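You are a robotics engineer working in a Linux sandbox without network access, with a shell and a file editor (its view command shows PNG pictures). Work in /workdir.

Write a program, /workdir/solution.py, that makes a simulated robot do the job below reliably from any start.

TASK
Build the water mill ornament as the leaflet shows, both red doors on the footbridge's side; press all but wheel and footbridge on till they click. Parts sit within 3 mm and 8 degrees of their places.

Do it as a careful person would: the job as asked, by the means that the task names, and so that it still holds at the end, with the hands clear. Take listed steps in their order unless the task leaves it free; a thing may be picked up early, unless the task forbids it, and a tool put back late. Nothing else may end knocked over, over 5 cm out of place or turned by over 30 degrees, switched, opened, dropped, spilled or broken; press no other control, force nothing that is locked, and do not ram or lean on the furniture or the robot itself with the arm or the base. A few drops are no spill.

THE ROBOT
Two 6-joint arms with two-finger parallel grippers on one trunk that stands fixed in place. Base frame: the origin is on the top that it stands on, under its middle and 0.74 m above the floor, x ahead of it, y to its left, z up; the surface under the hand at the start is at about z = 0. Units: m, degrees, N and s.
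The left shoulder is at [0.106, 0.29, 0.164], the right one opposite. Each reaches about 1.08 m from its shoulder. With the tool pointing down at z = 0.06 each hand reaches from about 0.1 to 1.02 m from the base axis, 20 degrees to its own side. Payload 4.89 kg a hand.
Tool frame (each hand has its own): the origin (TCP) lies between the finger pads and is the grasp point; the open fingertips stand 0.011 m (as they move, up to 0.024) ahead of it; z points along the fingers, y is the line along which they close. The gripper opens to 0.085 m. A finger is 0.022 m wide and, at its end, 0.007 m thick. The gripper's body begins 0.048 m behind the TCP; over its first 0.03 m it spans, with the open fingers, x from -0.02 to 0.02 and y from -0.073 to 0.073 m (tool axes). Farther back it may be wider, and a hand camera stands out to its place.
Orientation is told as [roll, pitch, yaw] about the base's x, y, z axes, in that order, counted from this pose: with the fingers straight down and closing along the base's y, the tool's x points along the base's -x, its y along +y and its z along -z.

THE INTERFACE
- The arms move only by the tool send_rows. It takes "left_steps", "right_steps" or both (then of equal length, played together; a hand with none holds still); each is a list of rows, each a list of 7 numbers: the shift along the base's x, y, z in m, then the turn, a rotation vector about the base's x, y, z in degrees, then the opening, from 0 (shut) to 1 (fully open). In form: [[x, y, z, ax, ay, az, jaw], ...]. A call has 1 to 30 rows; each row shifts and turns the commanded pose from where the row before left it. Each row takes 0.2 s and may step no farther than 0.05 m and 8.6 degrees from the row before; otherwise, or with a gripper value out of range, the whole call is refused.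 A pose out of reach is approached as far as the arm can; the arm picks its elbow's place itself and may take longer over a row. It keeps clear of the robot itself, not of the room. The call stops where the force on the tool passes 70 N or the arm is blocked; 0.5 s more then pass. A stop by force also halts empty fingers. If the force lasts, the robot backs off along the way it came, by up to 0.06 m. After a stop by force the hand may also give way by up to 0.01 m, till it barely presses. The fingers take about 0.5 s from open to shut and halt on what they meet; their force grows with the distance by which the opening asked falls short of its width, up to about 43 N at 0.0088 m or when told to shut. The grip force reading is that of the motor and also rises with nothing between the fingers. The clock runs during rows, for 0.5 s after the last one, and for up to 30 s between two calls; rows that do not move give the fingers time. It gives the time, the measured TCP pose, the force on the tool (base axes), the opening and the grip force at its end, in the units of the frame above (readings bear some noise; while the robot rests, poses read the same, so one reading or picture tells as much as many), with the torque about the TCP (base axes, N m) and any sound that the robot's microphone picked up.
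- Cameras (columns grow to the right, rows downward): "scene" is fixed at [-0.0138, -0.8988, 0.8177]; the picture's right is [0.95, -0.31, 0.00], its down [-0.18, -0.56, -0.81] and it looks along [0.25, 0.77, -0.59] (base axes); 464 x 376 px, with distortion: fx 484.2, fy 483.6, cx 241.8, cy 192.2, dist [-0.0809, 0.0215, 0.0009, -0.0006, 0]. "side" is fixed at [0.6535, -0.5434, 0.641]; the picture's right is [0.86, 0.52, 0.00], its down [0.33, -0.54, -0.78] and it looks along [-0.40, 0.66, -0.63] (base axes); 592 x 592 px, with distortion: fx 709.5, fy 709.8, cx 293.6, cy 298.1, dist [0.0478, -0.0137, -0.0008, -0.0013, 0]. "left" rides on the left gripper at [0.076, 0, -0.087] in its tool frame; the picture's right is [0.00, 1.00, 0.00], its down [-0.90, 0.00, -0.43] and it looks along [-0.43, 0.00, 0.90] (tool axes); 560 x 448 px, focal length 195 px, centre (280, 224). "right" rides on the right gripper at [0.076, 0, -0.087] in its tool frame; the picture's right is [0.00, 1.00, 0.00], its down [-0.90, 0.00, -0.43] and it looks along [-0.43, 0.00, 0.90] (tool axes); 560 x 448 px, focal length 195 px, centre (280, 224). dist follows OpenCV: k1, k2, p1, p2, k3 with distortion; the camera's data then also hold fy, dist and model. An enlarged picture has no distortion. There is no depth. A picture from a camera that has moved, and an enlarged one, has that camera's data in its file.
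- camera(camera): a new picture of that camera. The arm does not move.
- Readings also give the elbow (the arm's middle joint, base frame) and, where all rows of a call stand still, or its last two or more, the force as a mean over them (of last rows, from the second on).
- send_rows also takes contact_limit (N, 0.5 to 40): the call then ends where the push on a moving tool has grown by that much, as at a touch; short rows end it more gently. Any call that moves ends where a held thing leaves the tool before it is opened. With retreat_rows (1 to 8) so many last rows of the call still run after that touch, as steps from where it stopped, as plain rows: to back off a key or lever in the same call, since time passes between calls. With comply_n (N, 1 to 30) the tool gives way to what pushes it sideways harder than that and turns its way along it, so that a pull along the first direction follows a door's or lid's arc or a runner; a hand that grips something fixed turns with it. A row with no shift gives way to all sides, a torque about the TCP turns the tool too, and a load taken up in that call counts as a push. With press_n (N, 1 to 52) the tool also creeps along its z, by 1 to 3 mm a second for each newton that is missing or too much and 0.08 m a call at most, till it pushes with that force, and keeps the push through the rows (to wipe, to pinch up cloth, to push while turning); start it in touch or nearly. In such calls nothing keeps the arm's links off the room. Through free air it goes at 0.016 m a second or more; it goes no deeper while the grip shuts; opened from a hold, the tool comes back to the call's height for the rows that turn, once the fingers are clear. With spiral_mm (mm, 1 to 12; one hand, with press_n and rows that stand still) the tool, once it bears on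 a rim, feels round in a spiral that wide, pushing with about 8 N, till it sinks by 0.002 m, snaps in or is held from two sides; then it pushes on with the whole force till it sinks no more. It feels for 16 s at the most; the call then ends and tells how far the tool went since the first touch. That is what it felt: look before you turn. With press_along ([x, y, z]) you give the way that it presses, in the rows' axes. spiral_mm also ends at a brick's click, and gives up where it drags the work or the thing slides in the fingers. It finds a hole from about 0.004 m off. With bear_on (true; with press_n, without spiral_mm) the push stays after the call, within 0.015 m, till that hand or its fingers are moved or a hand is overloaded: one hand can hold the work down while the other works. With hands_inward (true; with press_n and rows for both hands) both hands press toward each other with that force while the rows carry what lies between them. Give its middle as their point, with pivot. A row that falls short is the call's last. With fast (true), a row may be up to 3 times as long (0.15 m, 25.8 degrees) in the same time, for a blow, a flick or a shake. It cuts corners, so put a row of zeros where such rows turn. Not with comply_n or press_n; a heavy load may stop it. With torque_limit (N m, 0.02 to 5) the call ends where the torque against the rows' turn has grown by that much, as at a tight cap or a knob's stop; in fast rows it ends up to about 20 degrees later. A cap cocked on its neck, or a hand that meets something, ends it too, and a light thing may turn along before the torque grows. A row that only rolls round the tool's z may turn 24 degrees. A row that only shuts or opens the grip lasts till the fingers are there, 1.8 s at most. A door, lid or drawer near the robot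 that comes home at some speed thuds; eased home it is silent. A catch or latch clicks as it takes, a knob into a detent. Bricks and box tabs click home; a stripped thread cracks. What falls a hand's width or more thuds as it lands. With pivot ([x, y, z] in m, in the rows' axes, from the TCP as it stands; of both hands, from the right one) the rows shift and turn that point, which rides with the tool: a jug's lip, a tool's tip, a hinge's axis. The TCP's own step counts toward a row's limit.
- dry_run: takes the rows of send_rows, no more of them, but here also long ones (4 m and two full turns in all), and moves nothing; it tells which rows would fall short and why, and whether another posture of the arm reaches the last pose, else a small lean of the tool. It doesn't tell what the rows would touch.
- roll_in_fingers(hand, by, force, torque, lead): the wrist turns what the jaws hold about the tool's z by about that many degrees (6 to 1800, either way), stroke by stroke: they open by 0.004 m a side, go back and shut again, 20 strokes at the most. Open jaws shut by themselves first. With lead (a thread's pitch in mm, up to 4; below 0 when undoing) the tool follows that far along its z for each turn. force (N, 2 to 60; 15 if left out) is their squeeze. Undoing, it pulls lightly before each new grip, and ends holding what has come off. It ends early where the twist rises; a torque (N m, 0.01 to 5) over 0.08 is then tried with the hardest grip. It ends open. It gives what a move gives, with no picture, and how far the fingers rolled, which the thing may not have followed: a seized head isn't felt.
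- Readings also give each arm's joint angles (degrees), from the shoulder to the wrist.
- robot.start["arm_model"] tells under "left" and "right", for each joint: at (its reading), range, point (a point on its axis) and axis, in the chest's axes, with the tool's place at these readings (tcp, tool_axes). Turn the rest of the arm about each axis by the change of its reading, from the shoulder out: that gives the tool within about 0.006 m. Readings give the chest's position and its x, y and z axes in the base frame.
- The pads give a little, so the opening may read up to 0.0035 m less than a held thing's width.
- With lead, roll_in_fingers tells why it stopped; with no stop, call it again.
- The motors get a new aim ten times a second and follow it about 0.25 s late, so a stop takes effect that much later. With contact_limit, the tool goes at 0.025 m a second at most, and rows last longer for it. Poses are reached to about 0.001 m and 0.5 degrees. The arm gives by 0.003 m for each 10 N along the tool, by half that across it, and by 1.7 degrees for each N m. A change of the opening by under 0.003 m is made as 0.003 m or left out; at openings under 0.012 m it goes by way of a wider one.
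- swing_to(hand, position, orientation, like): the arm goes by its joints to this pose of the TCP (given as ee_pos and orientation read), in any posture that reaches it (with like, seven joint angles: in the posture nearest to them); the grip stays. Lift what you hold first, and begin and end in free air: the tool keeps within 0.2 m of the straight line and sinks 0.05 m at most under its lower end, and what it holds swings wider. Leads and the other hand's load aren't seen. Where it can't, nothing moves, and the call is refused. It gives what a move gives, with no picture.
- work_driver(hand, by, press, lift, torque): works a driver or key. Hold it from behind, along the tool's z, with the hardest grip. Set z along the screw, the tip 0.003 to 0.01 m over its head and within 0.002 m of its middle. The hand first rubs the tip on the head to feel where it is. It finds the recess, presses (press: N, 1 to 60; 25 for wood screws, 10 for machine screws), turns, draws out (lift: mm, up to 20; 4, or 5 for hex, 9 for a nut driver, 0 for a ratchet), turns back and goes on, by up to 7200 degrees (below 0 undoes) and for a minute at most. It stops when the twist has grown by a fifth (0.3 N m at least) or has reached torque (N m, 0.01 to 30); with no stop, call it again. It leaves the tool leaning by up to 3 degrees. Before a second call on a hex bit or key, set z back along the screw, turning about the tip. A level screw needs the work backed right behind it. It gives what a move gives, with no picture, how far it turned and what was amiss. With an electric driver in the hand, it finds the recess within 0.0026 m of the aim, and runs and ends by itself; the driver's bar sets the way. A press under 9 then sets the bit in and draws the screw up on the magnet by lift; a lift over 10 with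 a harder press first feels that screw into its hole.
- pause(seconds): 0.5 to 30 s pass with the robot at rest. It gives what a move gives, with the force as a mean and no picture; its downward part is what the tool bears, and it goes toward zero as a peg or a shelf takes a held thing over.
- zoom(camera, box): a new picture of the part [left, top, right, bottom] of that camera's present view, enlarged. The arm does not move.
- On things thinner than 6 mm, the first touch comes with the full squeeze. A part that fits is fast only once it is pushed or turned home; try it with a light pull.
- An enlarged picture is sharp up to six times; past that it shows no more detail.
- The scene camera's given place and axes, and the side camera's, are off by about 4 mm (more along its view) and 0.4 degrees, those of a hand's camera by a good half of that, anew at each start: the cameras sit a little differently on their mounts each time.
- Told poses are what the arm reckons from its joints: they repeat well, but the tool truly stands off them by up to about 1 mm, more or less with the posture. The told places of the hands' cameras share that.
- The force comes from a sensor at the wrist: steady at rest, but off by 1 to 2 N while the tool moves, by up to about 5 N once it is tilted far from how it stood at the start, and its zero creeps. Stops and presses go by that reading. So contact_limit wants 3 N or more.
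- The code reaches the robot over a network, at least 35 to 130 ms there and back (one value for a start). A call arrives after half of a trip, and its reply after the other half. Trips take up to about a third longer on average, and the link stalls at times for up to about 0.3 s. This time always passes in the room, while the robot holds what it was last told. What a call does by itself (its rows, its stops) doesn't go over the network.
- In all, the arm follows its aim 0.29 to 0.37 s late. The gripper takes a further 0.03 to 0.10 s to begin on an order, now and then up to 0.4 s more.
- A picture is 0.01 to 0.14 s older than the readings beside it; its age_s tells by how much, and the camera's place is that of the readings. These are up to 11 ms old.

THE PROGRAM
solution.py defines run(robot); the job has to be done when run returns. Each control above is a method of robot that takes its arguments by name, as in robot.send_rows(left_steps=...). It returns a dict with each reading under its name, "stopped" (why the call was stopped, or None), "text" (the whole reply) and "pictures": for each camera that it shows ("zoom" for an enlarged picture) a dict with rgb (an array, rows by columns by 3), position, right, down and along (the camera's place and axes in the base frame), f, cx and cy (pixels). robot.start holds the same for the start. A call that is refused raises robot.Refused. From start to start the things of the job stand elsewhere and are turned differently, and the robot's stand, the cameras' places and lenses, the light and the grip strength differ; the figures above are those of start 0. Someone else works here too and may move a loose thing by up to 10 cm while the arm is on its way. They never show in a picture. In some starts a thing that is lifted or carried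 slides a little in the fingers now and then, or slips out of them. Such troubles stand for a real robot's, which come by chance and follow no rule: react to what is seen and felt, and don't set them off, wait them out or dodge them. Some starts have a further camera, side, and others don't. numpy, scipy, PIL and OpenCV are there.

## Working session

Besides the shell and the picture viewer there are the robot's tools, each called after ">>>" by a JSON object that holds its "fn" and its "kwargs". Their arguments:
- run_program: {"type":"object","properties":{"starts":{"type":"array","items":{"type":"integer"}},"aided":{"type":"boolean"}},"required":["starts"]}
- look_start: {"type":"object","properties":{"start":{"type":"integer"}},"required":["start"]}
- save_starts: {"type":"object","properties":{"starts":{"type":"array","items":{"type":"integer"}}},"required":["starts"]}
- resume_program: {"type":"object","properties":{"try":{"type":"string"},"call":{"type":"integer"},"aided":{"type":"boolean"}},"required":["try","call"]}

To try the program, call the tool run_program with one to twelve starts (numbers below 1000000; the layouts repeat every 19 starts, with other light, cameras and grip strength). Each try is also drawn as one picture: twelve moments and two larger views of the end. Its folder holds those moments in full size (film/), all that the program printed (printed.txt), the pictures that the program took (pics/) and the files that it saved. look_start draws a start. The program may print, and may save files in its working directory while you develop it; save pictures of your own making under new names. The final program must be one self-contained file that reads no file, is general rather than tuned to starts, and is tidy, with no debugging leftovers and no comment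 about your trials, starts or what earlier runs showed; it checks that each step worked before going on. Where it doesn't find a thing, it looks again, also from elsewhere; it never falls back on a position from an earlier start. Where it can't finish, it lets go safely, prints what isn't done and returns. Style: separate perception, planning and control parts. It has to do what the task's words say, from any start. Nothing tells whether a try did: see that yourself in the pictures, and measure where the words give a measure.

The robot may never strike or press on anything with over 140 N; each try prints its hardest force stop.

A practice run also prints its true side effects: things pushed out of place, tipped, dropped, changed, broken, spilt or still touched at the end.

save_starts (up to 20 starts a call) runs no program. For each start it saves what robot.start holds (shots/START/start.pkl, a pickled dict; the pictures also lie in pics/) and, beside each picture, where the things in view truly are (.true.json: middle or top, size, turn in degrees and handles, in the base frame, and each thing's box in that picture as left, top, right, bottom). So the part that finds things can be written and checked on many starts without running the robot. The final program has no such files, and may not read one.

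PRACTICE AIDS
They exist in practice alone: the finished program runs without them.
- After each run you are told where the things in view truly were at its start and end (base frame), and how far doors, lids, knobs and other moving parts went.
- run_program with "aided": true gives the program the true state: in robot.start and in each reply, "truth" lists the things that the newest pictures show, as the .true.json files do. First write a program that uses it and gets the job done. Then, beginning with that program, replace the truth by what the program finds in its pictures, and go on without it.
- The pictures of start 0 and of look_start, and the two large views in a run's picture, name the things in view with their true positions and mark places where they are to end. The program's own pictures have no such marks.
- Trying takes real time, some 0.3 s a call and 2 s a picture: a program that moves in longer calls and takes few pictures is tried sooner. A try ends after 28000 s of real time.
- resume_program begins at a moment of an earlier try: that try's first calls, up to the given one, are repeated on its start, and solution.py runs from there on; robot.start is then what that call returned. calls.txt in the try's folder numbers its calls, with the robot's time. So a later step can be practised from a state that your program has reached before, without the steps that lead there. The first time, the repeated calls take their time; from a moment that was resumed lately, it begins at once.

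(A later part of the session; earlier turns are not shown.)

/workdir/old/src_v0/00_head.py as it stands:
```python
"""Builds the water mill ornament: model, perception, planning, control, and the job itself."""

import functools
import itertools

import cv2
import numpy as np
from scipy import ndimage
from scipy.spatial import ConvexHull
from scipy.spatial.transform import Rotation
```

```bash
cd /workdir && ls -la . src dev && wc -l src/* && cat dev/mk.sh && cat src/00_head.py src/10_geometry.py src/20_model.py src/25_gripper.py
```

```text
.:
total 80
drwxr-xr-x 10 agent agent  4096 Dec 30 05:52 .
drwxr-xr-x 22 root  root   4096 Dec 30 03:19 ..
drwxr-xr-x  2 agent agent  4096 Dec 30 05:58 dev
drwxr-xr-x  3 agent agent  4096 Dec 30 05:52 old
drwxr-xr-x  2 agent agent  4096 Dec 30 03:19 pics
drwxr-xr-x 25 agent agent  4096 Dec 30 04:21 runs
drwxr-xr-x 21 agent agent  4096 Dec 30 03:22 shots
-rw-r--r--  1 agent agent 37308 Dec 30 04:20 solution.py
drwxr-xr-x  2 agent agent  4096 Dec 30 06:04 src
drwxr-xr-x  3 agent agent  4096 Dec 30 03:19 start0
drwxr-xr-x  2 agent agent  4096 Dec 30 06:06 view

dev:
total 896
drwxr-xr-x  2 agent agent   4096 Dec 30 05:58 .
drwxr-xr-x 10 agent agent   4096 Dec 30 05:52 ..
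-rw-r--r--  1 agent agent 731948 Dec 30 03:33 ba.npz
-rw-r--r--  1 agent agent   2075 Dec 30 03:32 ba.py
-rw-r--r--  1 agent agent   1656 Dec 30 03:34 ba2.py
-rw-r--r--  1 agent agent   1878 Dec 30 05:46 c1.py
-rw-r--r--  1 agent agent   1062 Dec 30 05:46 c2.py
-rw-r--r--  1 agent agent   1852 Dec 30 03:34 cams_cam.npz
-rw-r--r--  1 agent agent   1852 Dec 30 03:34 cams_tcp.npz
-rw-r--r--  1 agent agent   2571 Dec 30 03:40 dims.py
-rw-r--r--  1 agent agent   2083 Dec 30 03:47 e1.py
-rw-r--r--  1 agent agent   1801 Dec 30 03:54 e2.py
-rw-r--r--  1 agent agent   2466 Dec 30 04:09 e3.py
-rw-r--r--  1 agent agent    815 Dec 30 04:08 e4.py
-rw-r--r--  1 agent agent   1229 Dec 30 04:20 e5.py
-rw-r--r--  1 agent agent   1142 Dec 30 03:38 g.py
-rw-r--r--  1 agent agent    531 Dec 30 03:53 k1.py
-rw-r--r--  1 agent agent   1231 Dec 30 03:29 kin.py
-rw-r--r--  1 agent agent   1884 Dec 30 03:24 lib0.py
-rw-r--r--  1 agent agent   3924 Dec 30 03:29 lib1.py
-rw-r--r--  1 agent agent    694 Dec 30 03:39 m1.py
-rw-r--r--  1 agent agent   1945 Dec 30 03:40 m2.py
-rw-r--r--  1 agent agent   3688 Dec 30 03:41 m3.py
-rw-r--r--  1 agent agent    873 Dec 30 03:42 m4.py
-rw-r--r--  1 agent agent    881 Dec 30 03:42 m5.py
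-rw-r--r--  1 agent agent    516 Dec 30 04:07 m6.py
-rw-r--r--  1 agent agent   1888 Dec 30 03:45 maps.py
-rwxr-xr-x  1 agent agent    263 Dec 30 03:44 mk.sh
-rw-r--r--  1 agent agent   1925 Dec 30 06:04 off.py
-rw-r--r--  1 agent agent  42513 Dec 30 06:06 scenes.pkl
-rw-r--r--  1 agent agent   1989 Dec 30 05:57 t1.py
-rw-r--r--  1 agent agent    890 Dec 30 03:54 tile.py
-rw-r--r--  1 agent agent   2880 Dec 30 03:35 tri.py
-rw-r--r--  1 agent agent    521 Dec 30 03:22 truth.py
-rw-r--r--  1 agent agent   7537 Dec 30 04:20 x.py

src:
total 96
drwxr-xr-x  2 agent agent  4096 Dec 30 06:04 .
drwxr-xr-x 10 agent agent  4096 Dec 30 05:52 ..
-rw-r--r--  1 agent agent   377 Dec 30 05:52 00_head.py
-rw-r--r--  1 agent agent  9094 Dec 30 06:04 10_geometry.py
-rw-r--r--  1 agent agent 10028 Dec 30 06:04 20_model.py
-rw-r--r--  1 agent agent  1826 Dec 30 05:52 25_gripper.py
-rw-r--r--  1 agent agent 12715 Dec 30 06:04 30_fit.py
-rw-r--r--  1 agent agent 12078 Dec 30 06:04 40_scene.py
-rw-r--r--  1 agent agent  3373 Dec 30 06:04 50_kin.py
-rw-r--r--  1 agent agent 18228 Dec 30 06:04 55_plan.py
-rw-r--r--  1 agent agent  3830 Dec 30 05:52 70_control.py
   17 src/00_head.py
  203 src/10_geometry.py
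  189 src/20_model.py
   34 src/25_gripper.py
  242 src/30_fit.py
  225 src/40_scene.py
   66 src/50_kin.py
  289 src/55_plan.py
   95 src/70_control.py
 1360 total
#!/bin/bash
cd /workdir; python3 - "$@" <<'P'
import glob,sys
parts=[open(f).read().rstrip('\n') for f in sorted(glob.glob('src/[0-9]*.py'))+sys.argv[1:]]
open('solution.py','w').write(parts[0]+'\n\n'+'\n\n\n'.join(parts[1:])+'\n')
P
python3 -c "import solution"
"""Builds the water mill ornament: model, perception, planning, control, and the job itself."""

import collections
import dataclasses
import functools
import itertools

import cv2
import numpy as np
from scipy import ndimage
from scipy.spatial import ConvexHull
from scipy.spatial.transform import Rotation


class Setback(Exception):
    """A step did not go as planned."""

# ---------------------------------------------------------------------------
# Geometry
# ---------------------------------------------------------------------------

MM = 0.001
EX, EY, EZ = np.eye(3)
SWATCHES = 1200

Edges = collections.namedtuple("Edges", "points tangents normal_a normal_b soft weights")
Swatches = collections.namedtuple("Swatches", "points normals paints area")


def first(items):
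    return items[0]


def unit(v):
    return np.asarray(v, float) / max(np.linalg.norm(v), 1e-12)


def turn(axis, degrees):
    return Rotation.from_rotvec(unit(axis) * np.radians(degrees)).as_matrix()


def angle_between(a, b):
    return float(np.degrees(np.arccos(np.clip(unit(a) @ unit(b), -1.0, 1.0))))


def heading(v):
    return float(np.degrees(np.arctan2(v[1], v[0])))


def swing(a, b):
    """The smallest rotation that takes direction a to direction b."""
    axis = np.cross(a, b)
    return turn(axis if axis.any() else np.cross(a, np.roll(a, 1)), angle_between(a, b))


class Pose:
    """A rigid placement: x -> R x + p."""

    def __init__(self, p=(0.0, 0.0, 0.0), R=None):
        self.p = np.array(p, float)
        self.R = np.eye(3) if R is None else np.array(R, float)

    def __matmul__(self, other):
        return Pose(self.R @ other.p + self.p, self.R @ other.R)

    def __call__(self, points):
        return np.asarray(points, float) @ self.R.T + self.p

    def inverse(self):
        return Pose(-self.R.T @ self.p, self.R.T)

    def shifted(self, by):
        return Pose(self.p + by, self.R)

    def backed(self, distance):
        """The same pose, drawn back along its own z."""
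        return self.shifted(-distance * self.R[:, 2])

    def turned(self, R, about):
        return Pose(R @ (self.p - about) + about, R @ self.R)

    def gap(self, other):
        """Distance and angle (degrees) to another pose."""
        angle = Rotation.from_matrix(self.R.T @ other.R).magnitude()
        return float(np.linalg.norm(self.p - other.p)), float(np.degrees(angle))


class Solid:
    """A convex body. `paint` names its colour; a `curved` one shows its facets only in outline."""

    def __init__(self, corners_mm, paint=None, curved=False, drawn=True):
        self.corners = np.array(corners_mm, float) * MM
        self.paint, self.drawn = paint, drawn
        hull = ConvexHull(self.corners)
        self.triangles, self.normals = self.corners[hull.simplices], hull.equations[:, :3]
        face = (np.abs(hull.equations[:, None] - hull.equations[None]).max(2) < 1e-6).argmax(1)
        self.planes = hull.equations[np.unique(face)]
        self.edges = []
        for a, neighbours in enumerate(hull.neighbors):
            for b in neighbours:
                if a < b and face[a] != face[b]:
                    ends = self.corners[np.intersect1d(hull.simplices[a], hull.simplices[b])]
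                    soft = curved and self.normals[a] @ self.normals[b] > 0.92
                    self.edges.append((*ends, self.normals[a], self.normals[b], soft))


def box(x, y, z, paint=None, **options):
    return Solid(list(itertools.product(x, y, z)), paint, **options)


def ring(radius, z, centre=(0.0, 0.0), sides=24):
    a = np.arange(sides) * 2 * np.pi / sides
    radius = radius * 2 / (1 + np.cos(np.pi / sides))
    return np.c_[centre[0] + radius * np.cos(a), centre[1] + radius * np.sin(a), np.full(sides, z)]


def lathe(profile, paint=None, centre=(0.0, 0.0), sides=24, axes=(0, 1, 2), drawn=True):
    """A turned body from (radius, height) pairs; `axes` lays it along another axis."""
    corners = np.vstack([ring(r, z, centre, sides) for r, z in profile])
    return Solid(corners[:, list(axes)], paint, curved=True, drawn=drawn)


def outline(corners_mm, normal=None):
    """A closed line on a surface; without a normal it runs round the z axis."""
    corners = np.array(corners_mm, float) * MM
    lines = []
    for a, b in zip(corners, np.roll(corners, -1, 0)):
        facing = unit((a + b) * [1, 1, 0] if normal is None else normal)
        lines.append((a, b, facing, facing, False))
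    return lines


def points_along(a, b, spacing):
    count = max(1, round(np.linalg.norm(b - a) / spacing))
    return a + (b - a) * (np.arange(count)[:, None] + 0.5) / count


class Shape:
    """Solids and painted lines, with sample points on their edges and faces."""

    def __init__(self, solids, lines=(), spacing=2.0):
        self.solids, self.lines, self.spacing = list(solids), list(lines), spacing * MM
        self.corners = np.vstack([s.corners for s in self.solids])
        self.low, self.high = self.corners.min(0), self.corners.max(0)
        self.middle, self.radius = (self.low + self.high) / 2, np.linalg.norm(self.high - self.low) / 2
        self.planes = np.vstack([s.planes for s in self.solids])
        self.paints = sorted({s.paint for s in self.solids if s.paint})
        self.firsts = np.cumsum([0] + [len(s.planes) for s in self.solids[:-1]])

    def edges(self):
        """Samples along everything that can show as an edge in a picture."""
        rows = []
        for a, b, na, nb, soft in [e for s in self.solids if s.drawn for e in s.edges] + self.lines:
            points = points_along(a, b, self.spacing)
            weight = min(1.0, 2 * np.linalg.norm(b - a) / len(points) / self.spacing)
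            rows += [(point, unit(b - a), na, nb, soft, weight) for point in points]
        return Edges(*map(np.array, zip(*rows)))

    def swatches(self):
        """Samples spread evenly over the faces, each standing for the same area."""
        triangles = np.vstack([s.triangles for s in self.solids])
        normals = np.vstack([s.normals for s in self.solids])
        paints = np.array([s.paint for s in self.solids for _ in s.normals])
        sides = triangles[:, 1:] - triangles[:, :1]
        areas = np.cumsum(np.linalg.norm(np.cross(sides[:, 0], sides[:, 1]), axis=1) / 2)
        steps = np.arange(SWATCHES) + 0.5
        index = np.searchsorted(areas, steps / SWATCHES * areas[-1])
        shares = steps[:, None] * [0.7548777, 0.5698403] % 1
        shares = np.where(shares.sum(1, keepdims=True) > 1, 1 - shares, shares)
        points = triangles[index, 0] + (shares[..., None] * sides[index]).sum(1)
        return Swatches(points, normals[index], paints[index], areas[-1] / SWATCHES)

    def skin(self):
        """Samples that stand for the body when its distance to another is measured."""
        samples = [points_along(a, b, 1.5 * self.spacing) for s in self.solids for a, b, *_ in s.edges]
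        samples = np.vstack(samples + [self.corners])
        return samples[np.unique(np.rint(samples / (0.6 * self.spacing)), axis=0, return_index=True)[1]]

    def distances(self, points):
        """How far each point (in the shape's frame) is from it, at least; negative inside."""
        return np.maximum.reduceat(points @ self.planes[:, :3].T + self.planes[:, 3], self.firsts, axis=1).min(1)

    def distance(self, points, limit):
        """The least distance of any of the points, if it is under the limit."""
        near = ((points > self.low - limit) & (points < self.high + limit)).all(1)
        return float(self.distances(points[near]).min(initial=limit))

    def hides(self, points, eye):
        """Which points are hidden from the eye by this shape (all in its own frame)."""
        hidden, sight = np.zeros(len(points), bool), eye - points
        centre = eye - self.middle
        near = centre @ centre - (sight @ centre) ** 2 / (sight ** 2).sum(1) < self.radius ** 2
        height = points[near] @ self.planes[:, :3].T + self.planes[:, 3] + 0.1 * MM
        rate = sight[near] @ self.planes[:, :3].T
        crossing = -height / np.where(np.abs(rate) < 1e-12, 1e-12, rate)
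        enters = np.maximum.reduceat(np.where(rate < 0, crossing, 0.0), self.firsts, axis=1)
        leaves = np.minimum.reduceat(np.where(rate >= 0, crossing, 1.0), self.firsts, axis=1)
        hidden[near] = (np.maximum(enters, 0.0) < np.minimum(leaves, 1.0)).any(1)
        return hidden

    def edges_seen_from(self, eye):
        """Indices of the edge samples that an eye (in the shape's frame) can see."""
        sight = eye - self.edges.points
        sight /= np.linalg.norm(sight, axis=1)[:, None]
        a, b = (sight * self.edges.normal_a).sum(1), (sight * self.edges.normal_b).sum(1)
        shown = np.flatnonzero(np.where(self.edges.soft, a * b < 0, np.maximum(a, b) > 0.12))
        return shown[~self.hides(self.edges.points[shown], eye)]


def clearance(shape, pose, bodies, limit):
    """How far a shape stays from the table top and from (shape, pose) bodies, up to the limit."""
    least = min(limit, pose(shape.corners)[:, 2].min())
    for other, other_pose in bodies:
        into = other_pose.inverse() @ pose
        if np.linalg.norm(into(shape.middle) - other.middle) < shape.radius + other.radius + limit:
            least = min(least, other.distance(into(shape.skin), limit), shape.distance(into.inverse()(other.skin), limit))
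    return least
# ---------------------------------------------------------------------------
# Model of the kit (millimetres; every part stands on z = 0 as it is built in)
# ---------------------------------------------------------------------------

ROCK_TOP = 18.0
ROCK_OUTLINE = [(-131.0, 17.9), (-124.4, 39.0), (-97.8, 55.2), (-58.8, 62.0), (-19.4, 64.7), (16.0, 66.0),
                (55.5, 63.7), (92.5, 54.2), (116.8, 37.4), (127.3, 17.8), (128.5, -1.8), (124.9, -21.1),
                (116.1, -41.3), (94.3, -59.2), (55.8, -68.5), (17.5, -69.1), (-22.4, -68.3), (-58.7, -66.8),
                (-99.6, -60.2), (-123.8, -42.6), (-128.5, -21.5)]
STREAM_BANKS = [((24.6, 57.8), (48.5, 52.4)), ((17.0, 23.4), (41.8, 22.1)), ((21.8, -14.1), (46.6, -14.9)),
                ((19.2, -40.0), (44.2, -38.9)), ((24.5, -63.1), (48.5, -57.6))]
RIPPLE = [(35.4, 52.6), (30.5, 22.7), (35.4, -14.4), (32.9, -57.9)]
MILL, BEARINGS, NOZZLE, CHIMNEY = (-32.0, 18.0), (30.0, 18.0), (72.0, 22.0), (-16.0, 0.0)
GREEN_PEG, RED_PEG, BRIDGE_PEGS = (-102.0, 2.0), (102.0, -16.0), ((9.0, -42.0), (57.0, -42.0))
LEAVES = [[(-2, 21), (-14.5, 40), (-16, 50), (-14.5, 56.5), (-7, 49), (1, 21)],
          [(-2, 21), (-10.3, 56), (-7, 70), (-3, 63), (1, 21)],
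          [(-2, 21), (-4.2, 64), (1, 78), (4.8, 67), (2, 21)],
          [(0, 21), (4, 61), (9.5, 66), (11, 60), (9.5, 47), (2, 21)],
          [(1, 21), (4.5, 42), (10.5, 49), (16.7, 52), (17, 44), (13, 33)]]


def spigot(centre, bottom, top, paint):
    steps = ((21.45, bottom), (21.45, top - 1.5), (19.95, top))
    return Solid([(centre[0] + a * h, centre[1] + b * h, z) for a in (-1, 1) for b in (-1, 1) for h, z in steps], paint)


def peg(centre, radius, bottom, top):
    return lathe([(radius, bottom), (radius, top - 1), (radius - 1, top)], None, centre, sides=16)


def fork(centre, inner, bottom, notch, top, paint):
    """Two notched posts that take the wheel's axle."""
    solids = []
    for side in (-1, 1):
        ys = (centre[1] + side * inner, centre[1] + side * (inner + 5))
        solids.append(box((centre[0] - 9, centre[0] + 9), ys, (bottom, notch), paint))
        prong = ((3.6, notch), (9, notch), (9, top), (5.8, top), (3.6, top - 4))
        solids += [Solid([(centre[0] + s * x, y, z) for y in ys for x, z in prong], paint) for s in (-1, 1)]
    return solids


def socket_lines(radius, groove):
    """The groove round a push-on foot and the hole under it."""
    return outline(ring(radius, groove - 0.5)) + outline(ring(radius, groove)) + outline(ring(3.3, 0), -EZ)


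def base_shape():
    flat = lambda points, z=ROCK_TOP: np.c_[points, np.full(len(points), z)]
    left, right = np.array(STREAM_BANKS).transpose(1, 0, 2)
    solids = [Solid(np.vstack([flat(ROCK_OUTLINE, 0), flat(ROCK_OUTLINE)]), "rock", drawn=False)]
    for a, b in zip(STREAM_BANKS, STREAM_BANKS[1:]):
        solids.append(Solid(np.vstack([flat(a + b, ROCK_TOP - 1), flat(a + b, ROCK_TOP + 0.12)]), "water", drawn=False))
    solids += [spigot(MILL, ROCK_TOP, 24, "grey"), peg(NOZZLE, 3, ROCK_TOP, 26)]
    solids += [peg(p, 3, ROCK_TOP, 27) for p in (GREEN_PEG, RED_PEG)] + [peg(p, 2.5, ROCK_TOP, 27) for p in BRIDGE_PEGS]
    solids += fork(BEARINGS, 12.5, ROCK_TOP, 48.8, 58, "rock") + [box((69, 75), (55, 75), (6, 12), drawn=False)]
    ripple = np.vstack([flat(RIPPLE) + 1.2 * EX, flat(RIPPLE)[::-1] - 1.2 * EX])
    lines = [flat(ROCK_OUTLINE), flat(np.vstack([left, right[::-1]])), ripple]
    return Shape(solids, [piece for line in lines for piece in outline(line, EZ)])


def storey_shape(height, paint):
    door = box((-6.7, 6.7), (-25.12, -24), (0, 24), "red", drawn=False)
    return Shape([box((-25, 25), (-25, 25), (0, height), paint), spigot((0, 0), height, height + 5, paint), door])


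def roof_shape():
    gables = [(x, y, z) for x in (-26, 26) for y, z in ((-31, 8), (31, 8), (0, 34))]
    return Shape([box((-26, 26), (-27, 27), (0, 8), "red"), Solid(gables, "red"),
                  box((-24, -8), (-8, 8), (26, 35), "grey"), peg(CHIMNEY, 3, 35, 42)])


def wheel_shape():
    """Its origin is the middle of the axle, which lies along y."""
    across = (0, 2, 1)
    solids = [lathe([(28, 7 * s), (28, 9 * s)], "brown", sides=32, axes=across) for s in (-1, 1)]
    solids += [lathe([(26.5, -7), (26.5, 7)], "brown", axes=across, drawn=False),
               lathe([(2.4, -21), (3, -20.4), (3, 20.4), (2.4, 21)], "brown", sides=16, axes=across)]
    return Shape(solids, [line for s in (-1, 1) for line in outline(ring(20, 9 * s, sides=32)[:, across], s * EY)])


def bridge_shape():
    solids = [box((-32, 32), (-13, 13), (0, 4.6), "ochre")]
    for ys in ((-13, -10.6), (10.6, 13)):
        solids.append(box((-32, 32), ys, (15.2, 18.6), "ochre"))
        solids += [box((x - 2, x + 2), ys, (4.6, 15.2), "ochre") for x in range(-30, 31, 15)]
    return Shape(solids, [line for x in (-24, 24) for line in outline(ring(3.5, 4.6, (x, 0), 16), EZ)])


def air_stone_shape():
    return Shape([lathe([(6.5, 0), (7, 0.5), (7, 21), (6, 22)], "blue")], socket_lines(7, 9), spacing=1.2)


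def pot_shape():
    solids = [lathe([(6.3, 0), (6.9, 0.6), (6.9, 18)], "orange"), lathe([(6.9, 18), (7.5, 19), (7.5, 22)], "orange")]
    return Shape(solids, socket_lines(6.9, 9) + outline(ring(5, 22), EZ), spacing=1.2)


def plant_shape(paint):
    leaves = [Solid([(x, y, z) for x, z in leaf for y in (-1.2, 1.2)], paint, drawn=False) for leaf in LEAVES]
    foot = lathe([(9, 0), (9.5, 0.5), (9.5, 17), (3, 21)], paint)
    return Shape([foot] + leaves, socket_lines(9.5, 11), spacing=1.2)


def turns(axis, count):
    return tuple(turn(axis, 360 * k / count) for k in range(count))


# A box in a part whose two faces across `axis` take the pads; `cost` tells against it.
Pinch = collections.namedtuple("Pinch", "axis x y z cost", defaults=[0.0])
# Where the fingertips bear when they press a part home, how far apart, and their headings.
Push = collections.namedtuple("Push", "point opening headings")


@dataclasses.dataclass(eq=False)
class Part:
    name: str
    shape: Shape
    seat: tuple = (0, 0, 0)
    lead: float = 0.0             # how far it slides onto its peg
    pinches: tuple = ()
    push: Push = None             # None for the parts that do not click
    axle: np.ndarray = None       # the axis about which the gripped piece is round
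    same: tuple = turns(EZ, 1)    # turns that make no difference once it is built in
    alike: tuple = turns(EZ, 1)   # turns that do, but look much the same
    leafy: bool = False

    @property
    def spins(self):
        """Turns about the axle, where they change nothing."""
        return turns(EZ, 1) if self.axle is None or self.leafy else turns(self.axle, 12)

    def rests(self):
        """The attitudes in which it can lie on a flat top, the upright one first."""
        corners, downs = self.shape.corners - self.shape.swatches.points.mean(0), []
        for *down, offset in sorted(ConvexHull(corners).equations, key=lambda face: (face[2] > -0.999, -face[3])):
            nudged = np.array([swing(EZ, down) @ spin @ turn(EX, 12) @ EZ for spin in turns(EZ, 12)])
            steady = (corners @ nudged.T).max(0).min() > -offset - 0.1 * MM
            twins = [a @ b @ c @ down for a in self.same for b in self.alike for c in self.spins]
            if steady and not any(angle_between(twin, known) < 25 for twin in twins for known in downs):
                downs.append(down)
        return [swing(down, -EZ) for down in downs]


def storey(name, height, paint, level, lead):
    pinches = tuple(Pinch(axis, (-25, 25), (-25, 25), (0, height)) for axis in (0, 1))
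    return Part(name, storey_shape(height, paint), (*MILL, level), lead, pinches,
                Push((0, 0, height + 5), 0, range(0, 360, 90)), alike=turns(EZ, 4))


def stub(name, shape, seat, lead, radius):
    pinches = (Pinch(0, (-radius, radius), (0, 0), (1, 22)), Pinch(2, (-5, 5), (-5, 5), (0, 22), 2.0))
    return Part(name, shape, seat, lead, pinches, Push((0, 0, 22), 0, range(0, 360, 30)),
                axle=EZ, same=turns(EZ, 12), alike=turns(EX, 2))


def plant(name, paint, place):
    pinches = (Pinch(0, (-9.5, 9.5), (0, 0), (1, 17)), Pinch(1, (0, 0), (-9.5, 9.5), (1, 17)))
    return Part(name, plant_shape(paint), (*place, ROCK_TOP), 9, pinches, Push((0, 0, 19.2), 12, (0, 180)),
                axle=EZ, same=turns(EZ, 2), leafy=True)


BASE = Part("base", base_shape(), pinches=tuple(Pinch(0, (21, 39), y, (24, 58)) for y in ((0.5, 5.5), (30.5, 35.5))))
WHEEL_REST = Part("wheel rest", Shape([box((-30, 30), (-28, 28), (0, 5), "wood")] + fork((0, 0), 13, 5, 35, 44, None)))
WHEEL_ON_REST = Pose((0, 0, 38 * MM))
WHEEL = Part("wheel", wheel_shape(), (*BEARINGS, 51.8), 9,
             (Pinch(1, (-14, 14), (-9, 9), (11, 27)), Pinch(0, (-28, 28), (-9, 9), (0, 0), 3.0)),
             axle=EY, same=turns(EZ, 2))

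# In the leaflet's order. Seated, every part has the base's own axes, so both doors face the footbridge.
STEPS = [
    stub("air stone", air_stone_shape(), (*NOZZLE, ROCK_TOP), 8, 7.0),
    WHEEL,
    storey("stone storey", 40, "grey", ROCK_TOP, 6),
    storey("timbered storey", 34, "cream", 58, 5),
    Part("roof", roof_shape(), (*MILL, 92), 5,
         (Pinch(0, (-26, 26), (-14, 14), (0, 22)), Pinch(1, (-26, 26), (-31, 31), (8, 8), 3.0)),
         Push((4, 0, 34), 0, (90, 270)), alike=turns(EZ, 2)),
    stub("chimney pot", pot_shape(), (*np.add(MILL, CHIMNEY), 127), 7, 7.3),
    Part("footbridge", bridge_shape(), (*np.mean(BRIDGE_PEGS, 0), ROCK_TOP), 9,
         (Pinch(1, (-32, 32), (-13, 13), (0, 18.6)), Pinch(0, (-32, 32), (-13, 13), (0, 4.6), 2.0)), same=turns(EZ, 2)),
    plant("green plant", "green", GREEN_PEG),
    plant("red plant", "crimson", RED_PEG),
]

BOARD = Shape([box((-300, 300), (-145, 145), (0, 9), "board")], spacing=4.0)
BOARD_TOP = BOARD.high[2]
LEAFLET = Shape([Solid([(x, y, z) for x in (-212, 212) for y, z in ((0, 0), (0, 4), (120, 267), (195, 0))])], spacing=6.0)
TRUNK = Shape([box((-200, 62), (-60, 60), (0, 700))], spacing=8.0)
def fingertip(opening):
    """How far the fingertips stand ahead of the TCP."""
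    return float(np.sqrt(0.0571 ** 2 - (opening / 2 - 0.005) ** 2) - 0.0325)


@functools.lru_cache(maxsize=None)
def gripper_solids(opening_mm):
    """Pads, finger backs, linkage, body and the box on it, in the tool's frame."""
    half, tip = opening_mm / 2, fingertip(opening_mm * MM) / MM
    knee_y, knee_z = np.interp(half, (0, 25, 42.7), (63, 68, 69)), np.interp(half, (0, 25, 42.7), (-66, -77, -88))
    solids = []
    for s in (-1, 1):
        pad = [(half, tip), (half + 7.4, tip), (half, tip - 37.5), (half + 7.4, tip - 37.5)]
        back = [(half + 7, tip - 7), (half + 13.2, tip - 10), (half + 7, tip - 40), (half + 14.5, tip - 40)]
        outer = [(half + 10, tip - 38), (half + 30, tip - 45), (half + 34, tip - 52), (knee_y, knee_z),
                 (knee_y - 4, knee_z - 5), (30, -95)]
        inner = [(half, tip - 40), (half + 12, tip - 38), (half + 14, tip - 46), (7, -84), (20, -84)]
        for profile, width in ((pad, 11), (back, 8), (outer, 14), (inner, 18)):
            solids.append(Solid([(x, s * y, z) for x in (-width, width) for y, z in profile]))
    palm = [(x, s * y, z) for x in (-19, 19) for s in (-1, 1) for y, z in ((17, -45), (41, -79), (38, -100))]
    return solids + [Solid(palm), lathe([(38, -96), (42, -200)], sides=12), box((-53, -36), (-18, 18), (-118, -82))]


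@functools.lru_cache(maxsize=None)
def gripper_shape(opening_mm):
    """What the hand's camera can see of the hand."""
    return Shape(gripper_solids(opening_mm))


@functools.lru_cache(maxsize=None)
def hand_shape(opening_mm):
    """The whole hand, with its camera."""
    camera = [box((62, 97), (-12, 12), (-113, -79)), box((36, 62), (-12, 12), (-125, -96))]
    return Shape(gripper_solids(opening_mm) + camera, spacing=3.0)
```

```bash
cd /workdir && cat src/30_fit.py
```

```text
# ---------------------------------------------------------------------------
# Perception: pictures and the fitting of shapes to their edges
# ---------------------------------------------------------------------------

# Hues are (log red/green, log blue/green) less those of the board: a range and its width.
PAINTS = {
    "board": ((0.0, 0.0), (0.0, 0.0), 0.035), "table": ((0.27, -0.32), (0.35, -0.41), 0.04),
    "paper": ((0.17, -0.16), (0.22, -0.23), 0.04), "rock": ((0.20, -0.21), (0.225, -0.25), 0.03),
    "water": ((-0.16, 0.09), (-0.28, 0.13), 0.035), "grey": ((0.11, -0.09), (0.19, -0.16), 0.03),
    "cream": ((0.18, -0.21), (0.24, -0.29), 0.03), "red": ((0.72, -0.22), (1.2, -0.42), 0.09),
    "crimson": ((0.6, -0.07), (1.3, -0.25), 0.08), "brown": ((0.40, -0.22), (0.64, -0.46), 0.06),
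    "wood": ((0.39, -0.32), (0.46, -0.46), 0.035), "ochre": ((0.38, -0.46), (0.47, -0.72), 0.04),
    "orange": ((0.58, -0.5), (0.74, -0.84), 0.06), "blue": ((-0.27, 0.2), (-0.48, 0.31), 0.045),
    "green": ((-0.15, -0.4), (-0.45, -1.1), 0.14),
}


class View:
    """One picture with the pose of its camera and the bodies that may stand in the way."""

    def __init__(self, picture, tool, mount, tint, screens=()):
        self.rgb = np.asarray(picture["rgb"])
        self.f, self.centre = picture["f"], np.array([picture["cx"], picture["cy"]]) - 0.5
        self.tool, self.camera = tool, tool @ mount
        self.tint, self.screens = tint, list(screens)
        self.likenesses = {}

    def pixels(self, points):
        local = self.camera.inverse()(points)
        return local[..., :2] / np.maximum(local[..., 2:], 1e-3) * self.f + self.centre

    def at_height(self, pixels, z):
        """The points at that height which show at these pixels."""
        flat = (np.asarray(pixels) - self.centre) / self.f
        rays = np.concatenate([flat, np.ones_like(flat[..., :1])], -1) @ self.camera.R.T
        return self.camera.p + rays * (z - self.camera.p[2]) / np.minimum(rays[..., 2:], -0.05)

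    def inside(self, pixels, margin=0):
        rows, columns = self.rgb.shape[:2]
        return ((pixels >= margin) & (pixels <= [columns - 1 - margin, rows - 1 - margin])).all(-1)

    def shows(self, points, margin=0):
        shown = self.inside(self.pixels(points), margin)
        shown[shown] = in_sight(points[shown], self.camera.p, self.screens)
        return shown

    def slopes(self):
        """Brightness gradients of the three channels, in units of the picture's grain."""
        tone = cv2.GaussianBlur(np.sqrt(self.rgb.astype(np.float32) + 4.0), (0, 0), 0.9)
        across, down = cv2.Scharr(tone, cv2.CV_32F, 1, 0), cv2.Scharr(tone, cv2.CV_32F, 0, 1)
        grain = max(float(np.median(np.sqrt((across ** 2 + down ** 2).sum(2)))), 0.4)
        return across / grain, down / grain

    def hues(self):
        tone = np.log(cv2.GaussianBlur(self.rgb.astype(np.float32), (0, 0), 1.0) + 6.0)
        return tone[..., ::2] - tone[..., 1:2]

    def likeness(self, paint):
        """How much each pixel looks like that paint, from 0 to 1."""
        if paint not in self.likenesses:
            start, end, width = map(np.float32, PAINTS[paint])
            offset, span = self.hues - np.float32(self.tint) - start, end - start
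            offset -= np.clip(offset @ span / max(span @ span, 1e-9), 0, 1)[..., None] * span
            self.likenesses[paint] = 1 / (1 + ((offset ** 2).sum(2) / (1.5 * width) ** 2) ** 2)
        return self.likenesses[paint]


def in_sight(points, eye, screens):
    free = np.ones(len(points), bool)
    for shape, pose in screens:
        back = pose.inverse()
        free[free] = ~shape.hides(back(points[free]), back(eye))
    return free


def sample(image, pixels):
    pixels = np.asarray(pixels, np.float32)
    return cv2.remap(image, pixels[..., 0], pixels[..., 1], cv2.INTER_LINEAR, borderMode=cv2.BORDER_REPLICATE)


class Probes:
    """Short scans across the edges that a shape at a pose should show in one view."""

    def __init__(self, shape, pose, view, reach, skip=1):
        index = shape.edges_seen_from(pose.inverse()(view.camera.p))[::skip]
        points = pose(shape.edges.points[index])
        keep = view.shows(points, margin=4)
        self.index, self.points = index[keep], points[keep]
        self.weights = shape.edges.weights[self.index]
        self.at = view.pixels(self.points)
        along = view.pixels(self.points + 0.1 * MM * shape.edges.tangents[self.index] @ pose.R.T) - self.at
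        along /= np.maximum(np.linalg.norm(along, axis=1), 1e-9)[:, None]
        self.normal = np.c_[-along[:, 1], along[:, 0]]
        local = view.camera.inverse()(self.points)
        slant = -(self.normal * local[:, :2]).sum(1) / local[:, 2]
        self.pull = np.c_[self.normal, slant] @ view.camera.R.T
        self.scale = view.f / local[:, 2]
        self.view = view
        if len(self.index):
            self._scan(reach, along)

    def _scan(self, reach, along):
        half = int(np.clip(np.ceil(reach * np.median(self.scale)), 3, 110))
        steps = np.arange(-half, half + 1)
        grid = self.at[:, None] + steps[None, :, None] * self.normal[:, None]
        across, down = (sample(g, grid) for g in self.view.slopes)
        crossing = across * self.normal[:, None, :1] + down * self.normal[:, None, 1:]
        running = across * along[:, None, :1] + down * along[:, None, 1:]
        slope = np.linalg.norm(crossing, axis=2)
        before, here, after = slope[:, :-2], slope[:, 1:-1], slope[:, 2:]
        clear = np.maximum(here - 1.5 * np.linalg.norm(running, axis=2)[:, 1:-1] - 1.0, 0.0)
        self.strength = np.where((here > before) & (here >= after), clear / (clear + 3.0), 0.0)
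        fine = 0.5 * (before - after) / np.minimum(before - 2 * here + after, -1e-6)
        self.offsets = (steps[1:-1] + np.clip(fine, -0.5, 0.5)) / self.scale[:, None]

    def nearest(self, shift, width):
        """Offset and merit of the best picture edge near each probe, once it is moved by `shift`."""
        width = np.maximum(width, 0.6 / self.scale)[:, None]
        merit = self.strength * np.exp(-0.5 * ((self.offsets - shift[:, None]) / width) ** 2)
        best = merit.argmax(1)[:, None]
        return np.take_along_axis(self.offsets, best, 1)[:, 0], np.take_along_axis(merit, best, 1)[:, 0]

    def scores(self, shifts, width):
        """Summed merit for many trial shifts (trials by probes) at once."""
        spread = max(width * float(np.median(self.scale)), 0.8)
        bell = -0.5 * (np.arange(-int(3 * spread), int(3 * spread) + 1)[None] / spread) ** 2
        table = np.exp(ndimage.grey_dilation(np.log(self.strength + 1e-4), structure=bell, mode="constant", cval=-9))
        table = np.pad(table - 0.5 * table.mean(1, keepdims=True), ((0, 0), (1, 1)))
        column = np.rint(shifts * self.scale).astype(int) + table.shape[1] // 2
        return table[np.arange(len(table)), np.clip(column, 0, table.shape[1] - 1)] @ self.weights

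    def rates(self, pivot):
        """How each probe's edge moves with a shift of the shape and a turn about the pivot."""
        return np.c_[self.pull, np.cross(self.points - pivot, self.pull)]


def paint_match(shape, pose, view, shifts=np.zeros((1, 3)), skip=1):
    """For each paint of a shape (rows) and each shift: the area that shows in that paint less the area
    that should and does not. Also the area that should."""
    swatches, eye = shape.swatches, pose.inverse()(view.camera.p)
    sight = eye - swatches.points
    areas = (sight * swatches.normals).sum(1) / np.linalg.norm(sight, axis=1) * swatches.area * skip
    index = np.flatnonzero(areas > 0)[::skip]
    index = index[~shape.hides(swatches.points[index], eye)]
    index = index[view.shows(pose(swatches.points[index]))]
    slides = view.pixels(pose(shape.middle) + shifts) - view.pixels(pose(shape.middle))
    evidence, area = np.zeros((len(shape.paints), len(shifts))), np.zeros(len(shape.paints))
    for row, paint in enumerate(shape.paints):
        own = index[swatches.paints[index] == paint]
        if len(own):
            pixels = view.pixels(pose(swatches.points[own]))[None] + slides[:, None]
            evidence[row], area[row] = (2 * sample(view.likeness(paint), pixels) - 1) @ areas[own], areas[own].sum()
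    return evidence, area


def paint_tally(shape, pose, views):
    """Evidence and area of each paint, summed over the views."""
    matches = [paint_match(shape, pose, view) for view in views]
    return sum(evidence[:, 0] for evidence, _ in matches), sum(area for _, area in matches)


def agreement(shape, pose, views):
    """From 1 where the shape shows wholly in its own paints to -1 where it does not at all."""
    evidence, area = paint_tally(shape, pose, views)
    return evidence.sum() / (area.sum() + 20 * MM ** 2)


def moved(pose, twist, pivot):
    return pose.turned(Rotation.from_rotvec(twist[3:]).as_matrix(), pivot).shifted(twist[:3])


def freedom(shift_mm, turn_degrees, axes=np.eye(3)):
    """How far a pose may be off, along and about the given axes, as a matrix of twists."""
    spread = np.zeros((6, 6))
    spread[:3, :3] = axes * np.multiply(shift_mm, MM)
    spread[3:, 3:] = axes * np.radians(turn_degrees)
    return spread


def search_pose(shape, pose, views, spread):
    """Coarse alignment by trying many poses within the spread."""
    rng = np.random.default_rng(0)
    for shrink in (1.0, 0.4):
        pivot = pose(shape.middle)
        reach = shrink * (np.linalg.norm(spread[:3], 2) + 0.6 * shape.radius * np.linalg.norm(spread[3:], 2))
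        probes = [p for p in (Probes(shape, pose, v, 2.5 * reach, skip=2) for v in views) if len(p.index)]
        if not probes:
            return pose
        rates = [p.rates(pivot) @ spread * shrink for p in probes]
        leaders = np.zeros((1, 6))
        for scatter in (1.0, 0.4, 0.2, 0.1):
            trials = np.vstack([leaders, leaders[rng.integers(len(leaders), size=1200)]
                                + scatter * rng.standard_normal((1200, 6))])
            score = sum(p.scores(trials @ r.T, 0.25 * scatter * reach) for p, r in zip(probes, rates))
            leaders = trials[np.argsort(-score)[:12]]
        pose = moved(pose, spread @ leaders[0] * shrink, pivot)
    return pose


def refine_pose(shape, pose, views, spread, widths=(0.6, 0.35, 0.2, 0.15)):
    """Least-squares alignment to the nearest edges. Returns the pose and the share of edges found."""
    total, share = np.zeros(6), 0.0
    for width in np.multiply(widths, MM):
        pivot = pose(shape.middle)
        probes = [p for p in (Probes(shape, pose, v, 4 * width) for v in views) if len(p.index)]
        if sum(len(p.index) for p in probes) < 12:
            return pose, 0.0
        rates = [p.rates(pivot) @ spread for p in probes]
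        weights = np.concatenate([p.weights for p in probes])
        all_rates, step = np.vstack(rates), np.zeros(6)
        for _ in range(4):
            found = [p.nearest(r @ step, width) for p, r in zip(probes, rates)]
            offsets, merit = (np.concatenate(column) for column in zip(*found))
            trust = weights * merit / (0.3 * MM) ** 2
            step = np.linalg.solve(all_rates.T @ (all_rates * trust[:, None]) + np.eye(6),
                                   all_rates.T @ (trust * offsets) - total)
        total += step
        pose = moved(pose, spread @ step, pivot)
        share = float(weights @ merit / weights.sum())
    return pose, share


def fit_pose(shape, pose, views, spread):
    return refine_pose(shape, search_pose(shape, pose, views, spread), views, spread)


def fit_mount(shape, pose, views, mount, spread):
    """The camera's place on the hand and the shape's pose that make all the views agree."""
    seen = [fit_pose(shape, pose, [view], freedom(2.0, 0.6)) for view in views]
    prior = np.block([[spread, np.zeros((6, 6))], [np.zeros((6, 6)), freedom(2.0, 0.4)]])
    pivot, rows, offsets = pose(shape.middle), [], []
    for view, (found, share) in zip(views, seen):
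        probes = Probes(shape, found, view, 1 * MM)
        root = np.sqrt(probes.weights / max(probes.weights.sum(), 1.0) * share * 8) / (0.1 * MM)
        by_mount = -probes.rates(view.camera.p) @ np.kron(np.eye(2), view.tool.R)
        rows.append(np.c_[probes.rates(pivot), by_mount] @ prior * root[:, None])
        offsets.append(((probes.points - pose(shape.edges.points[probes.index])) * probes.pull).sum(1) * root)
    rows, offsets = np.vstack(rows), np.concatenate(offsets)
    step = prior @ np.linalg.solve(rows.T @ rows + np.eye(12), rows.T @ offsets)
    return moved(mount, step[6:], mount.p), moved(pose, step[:6], pivot)
```

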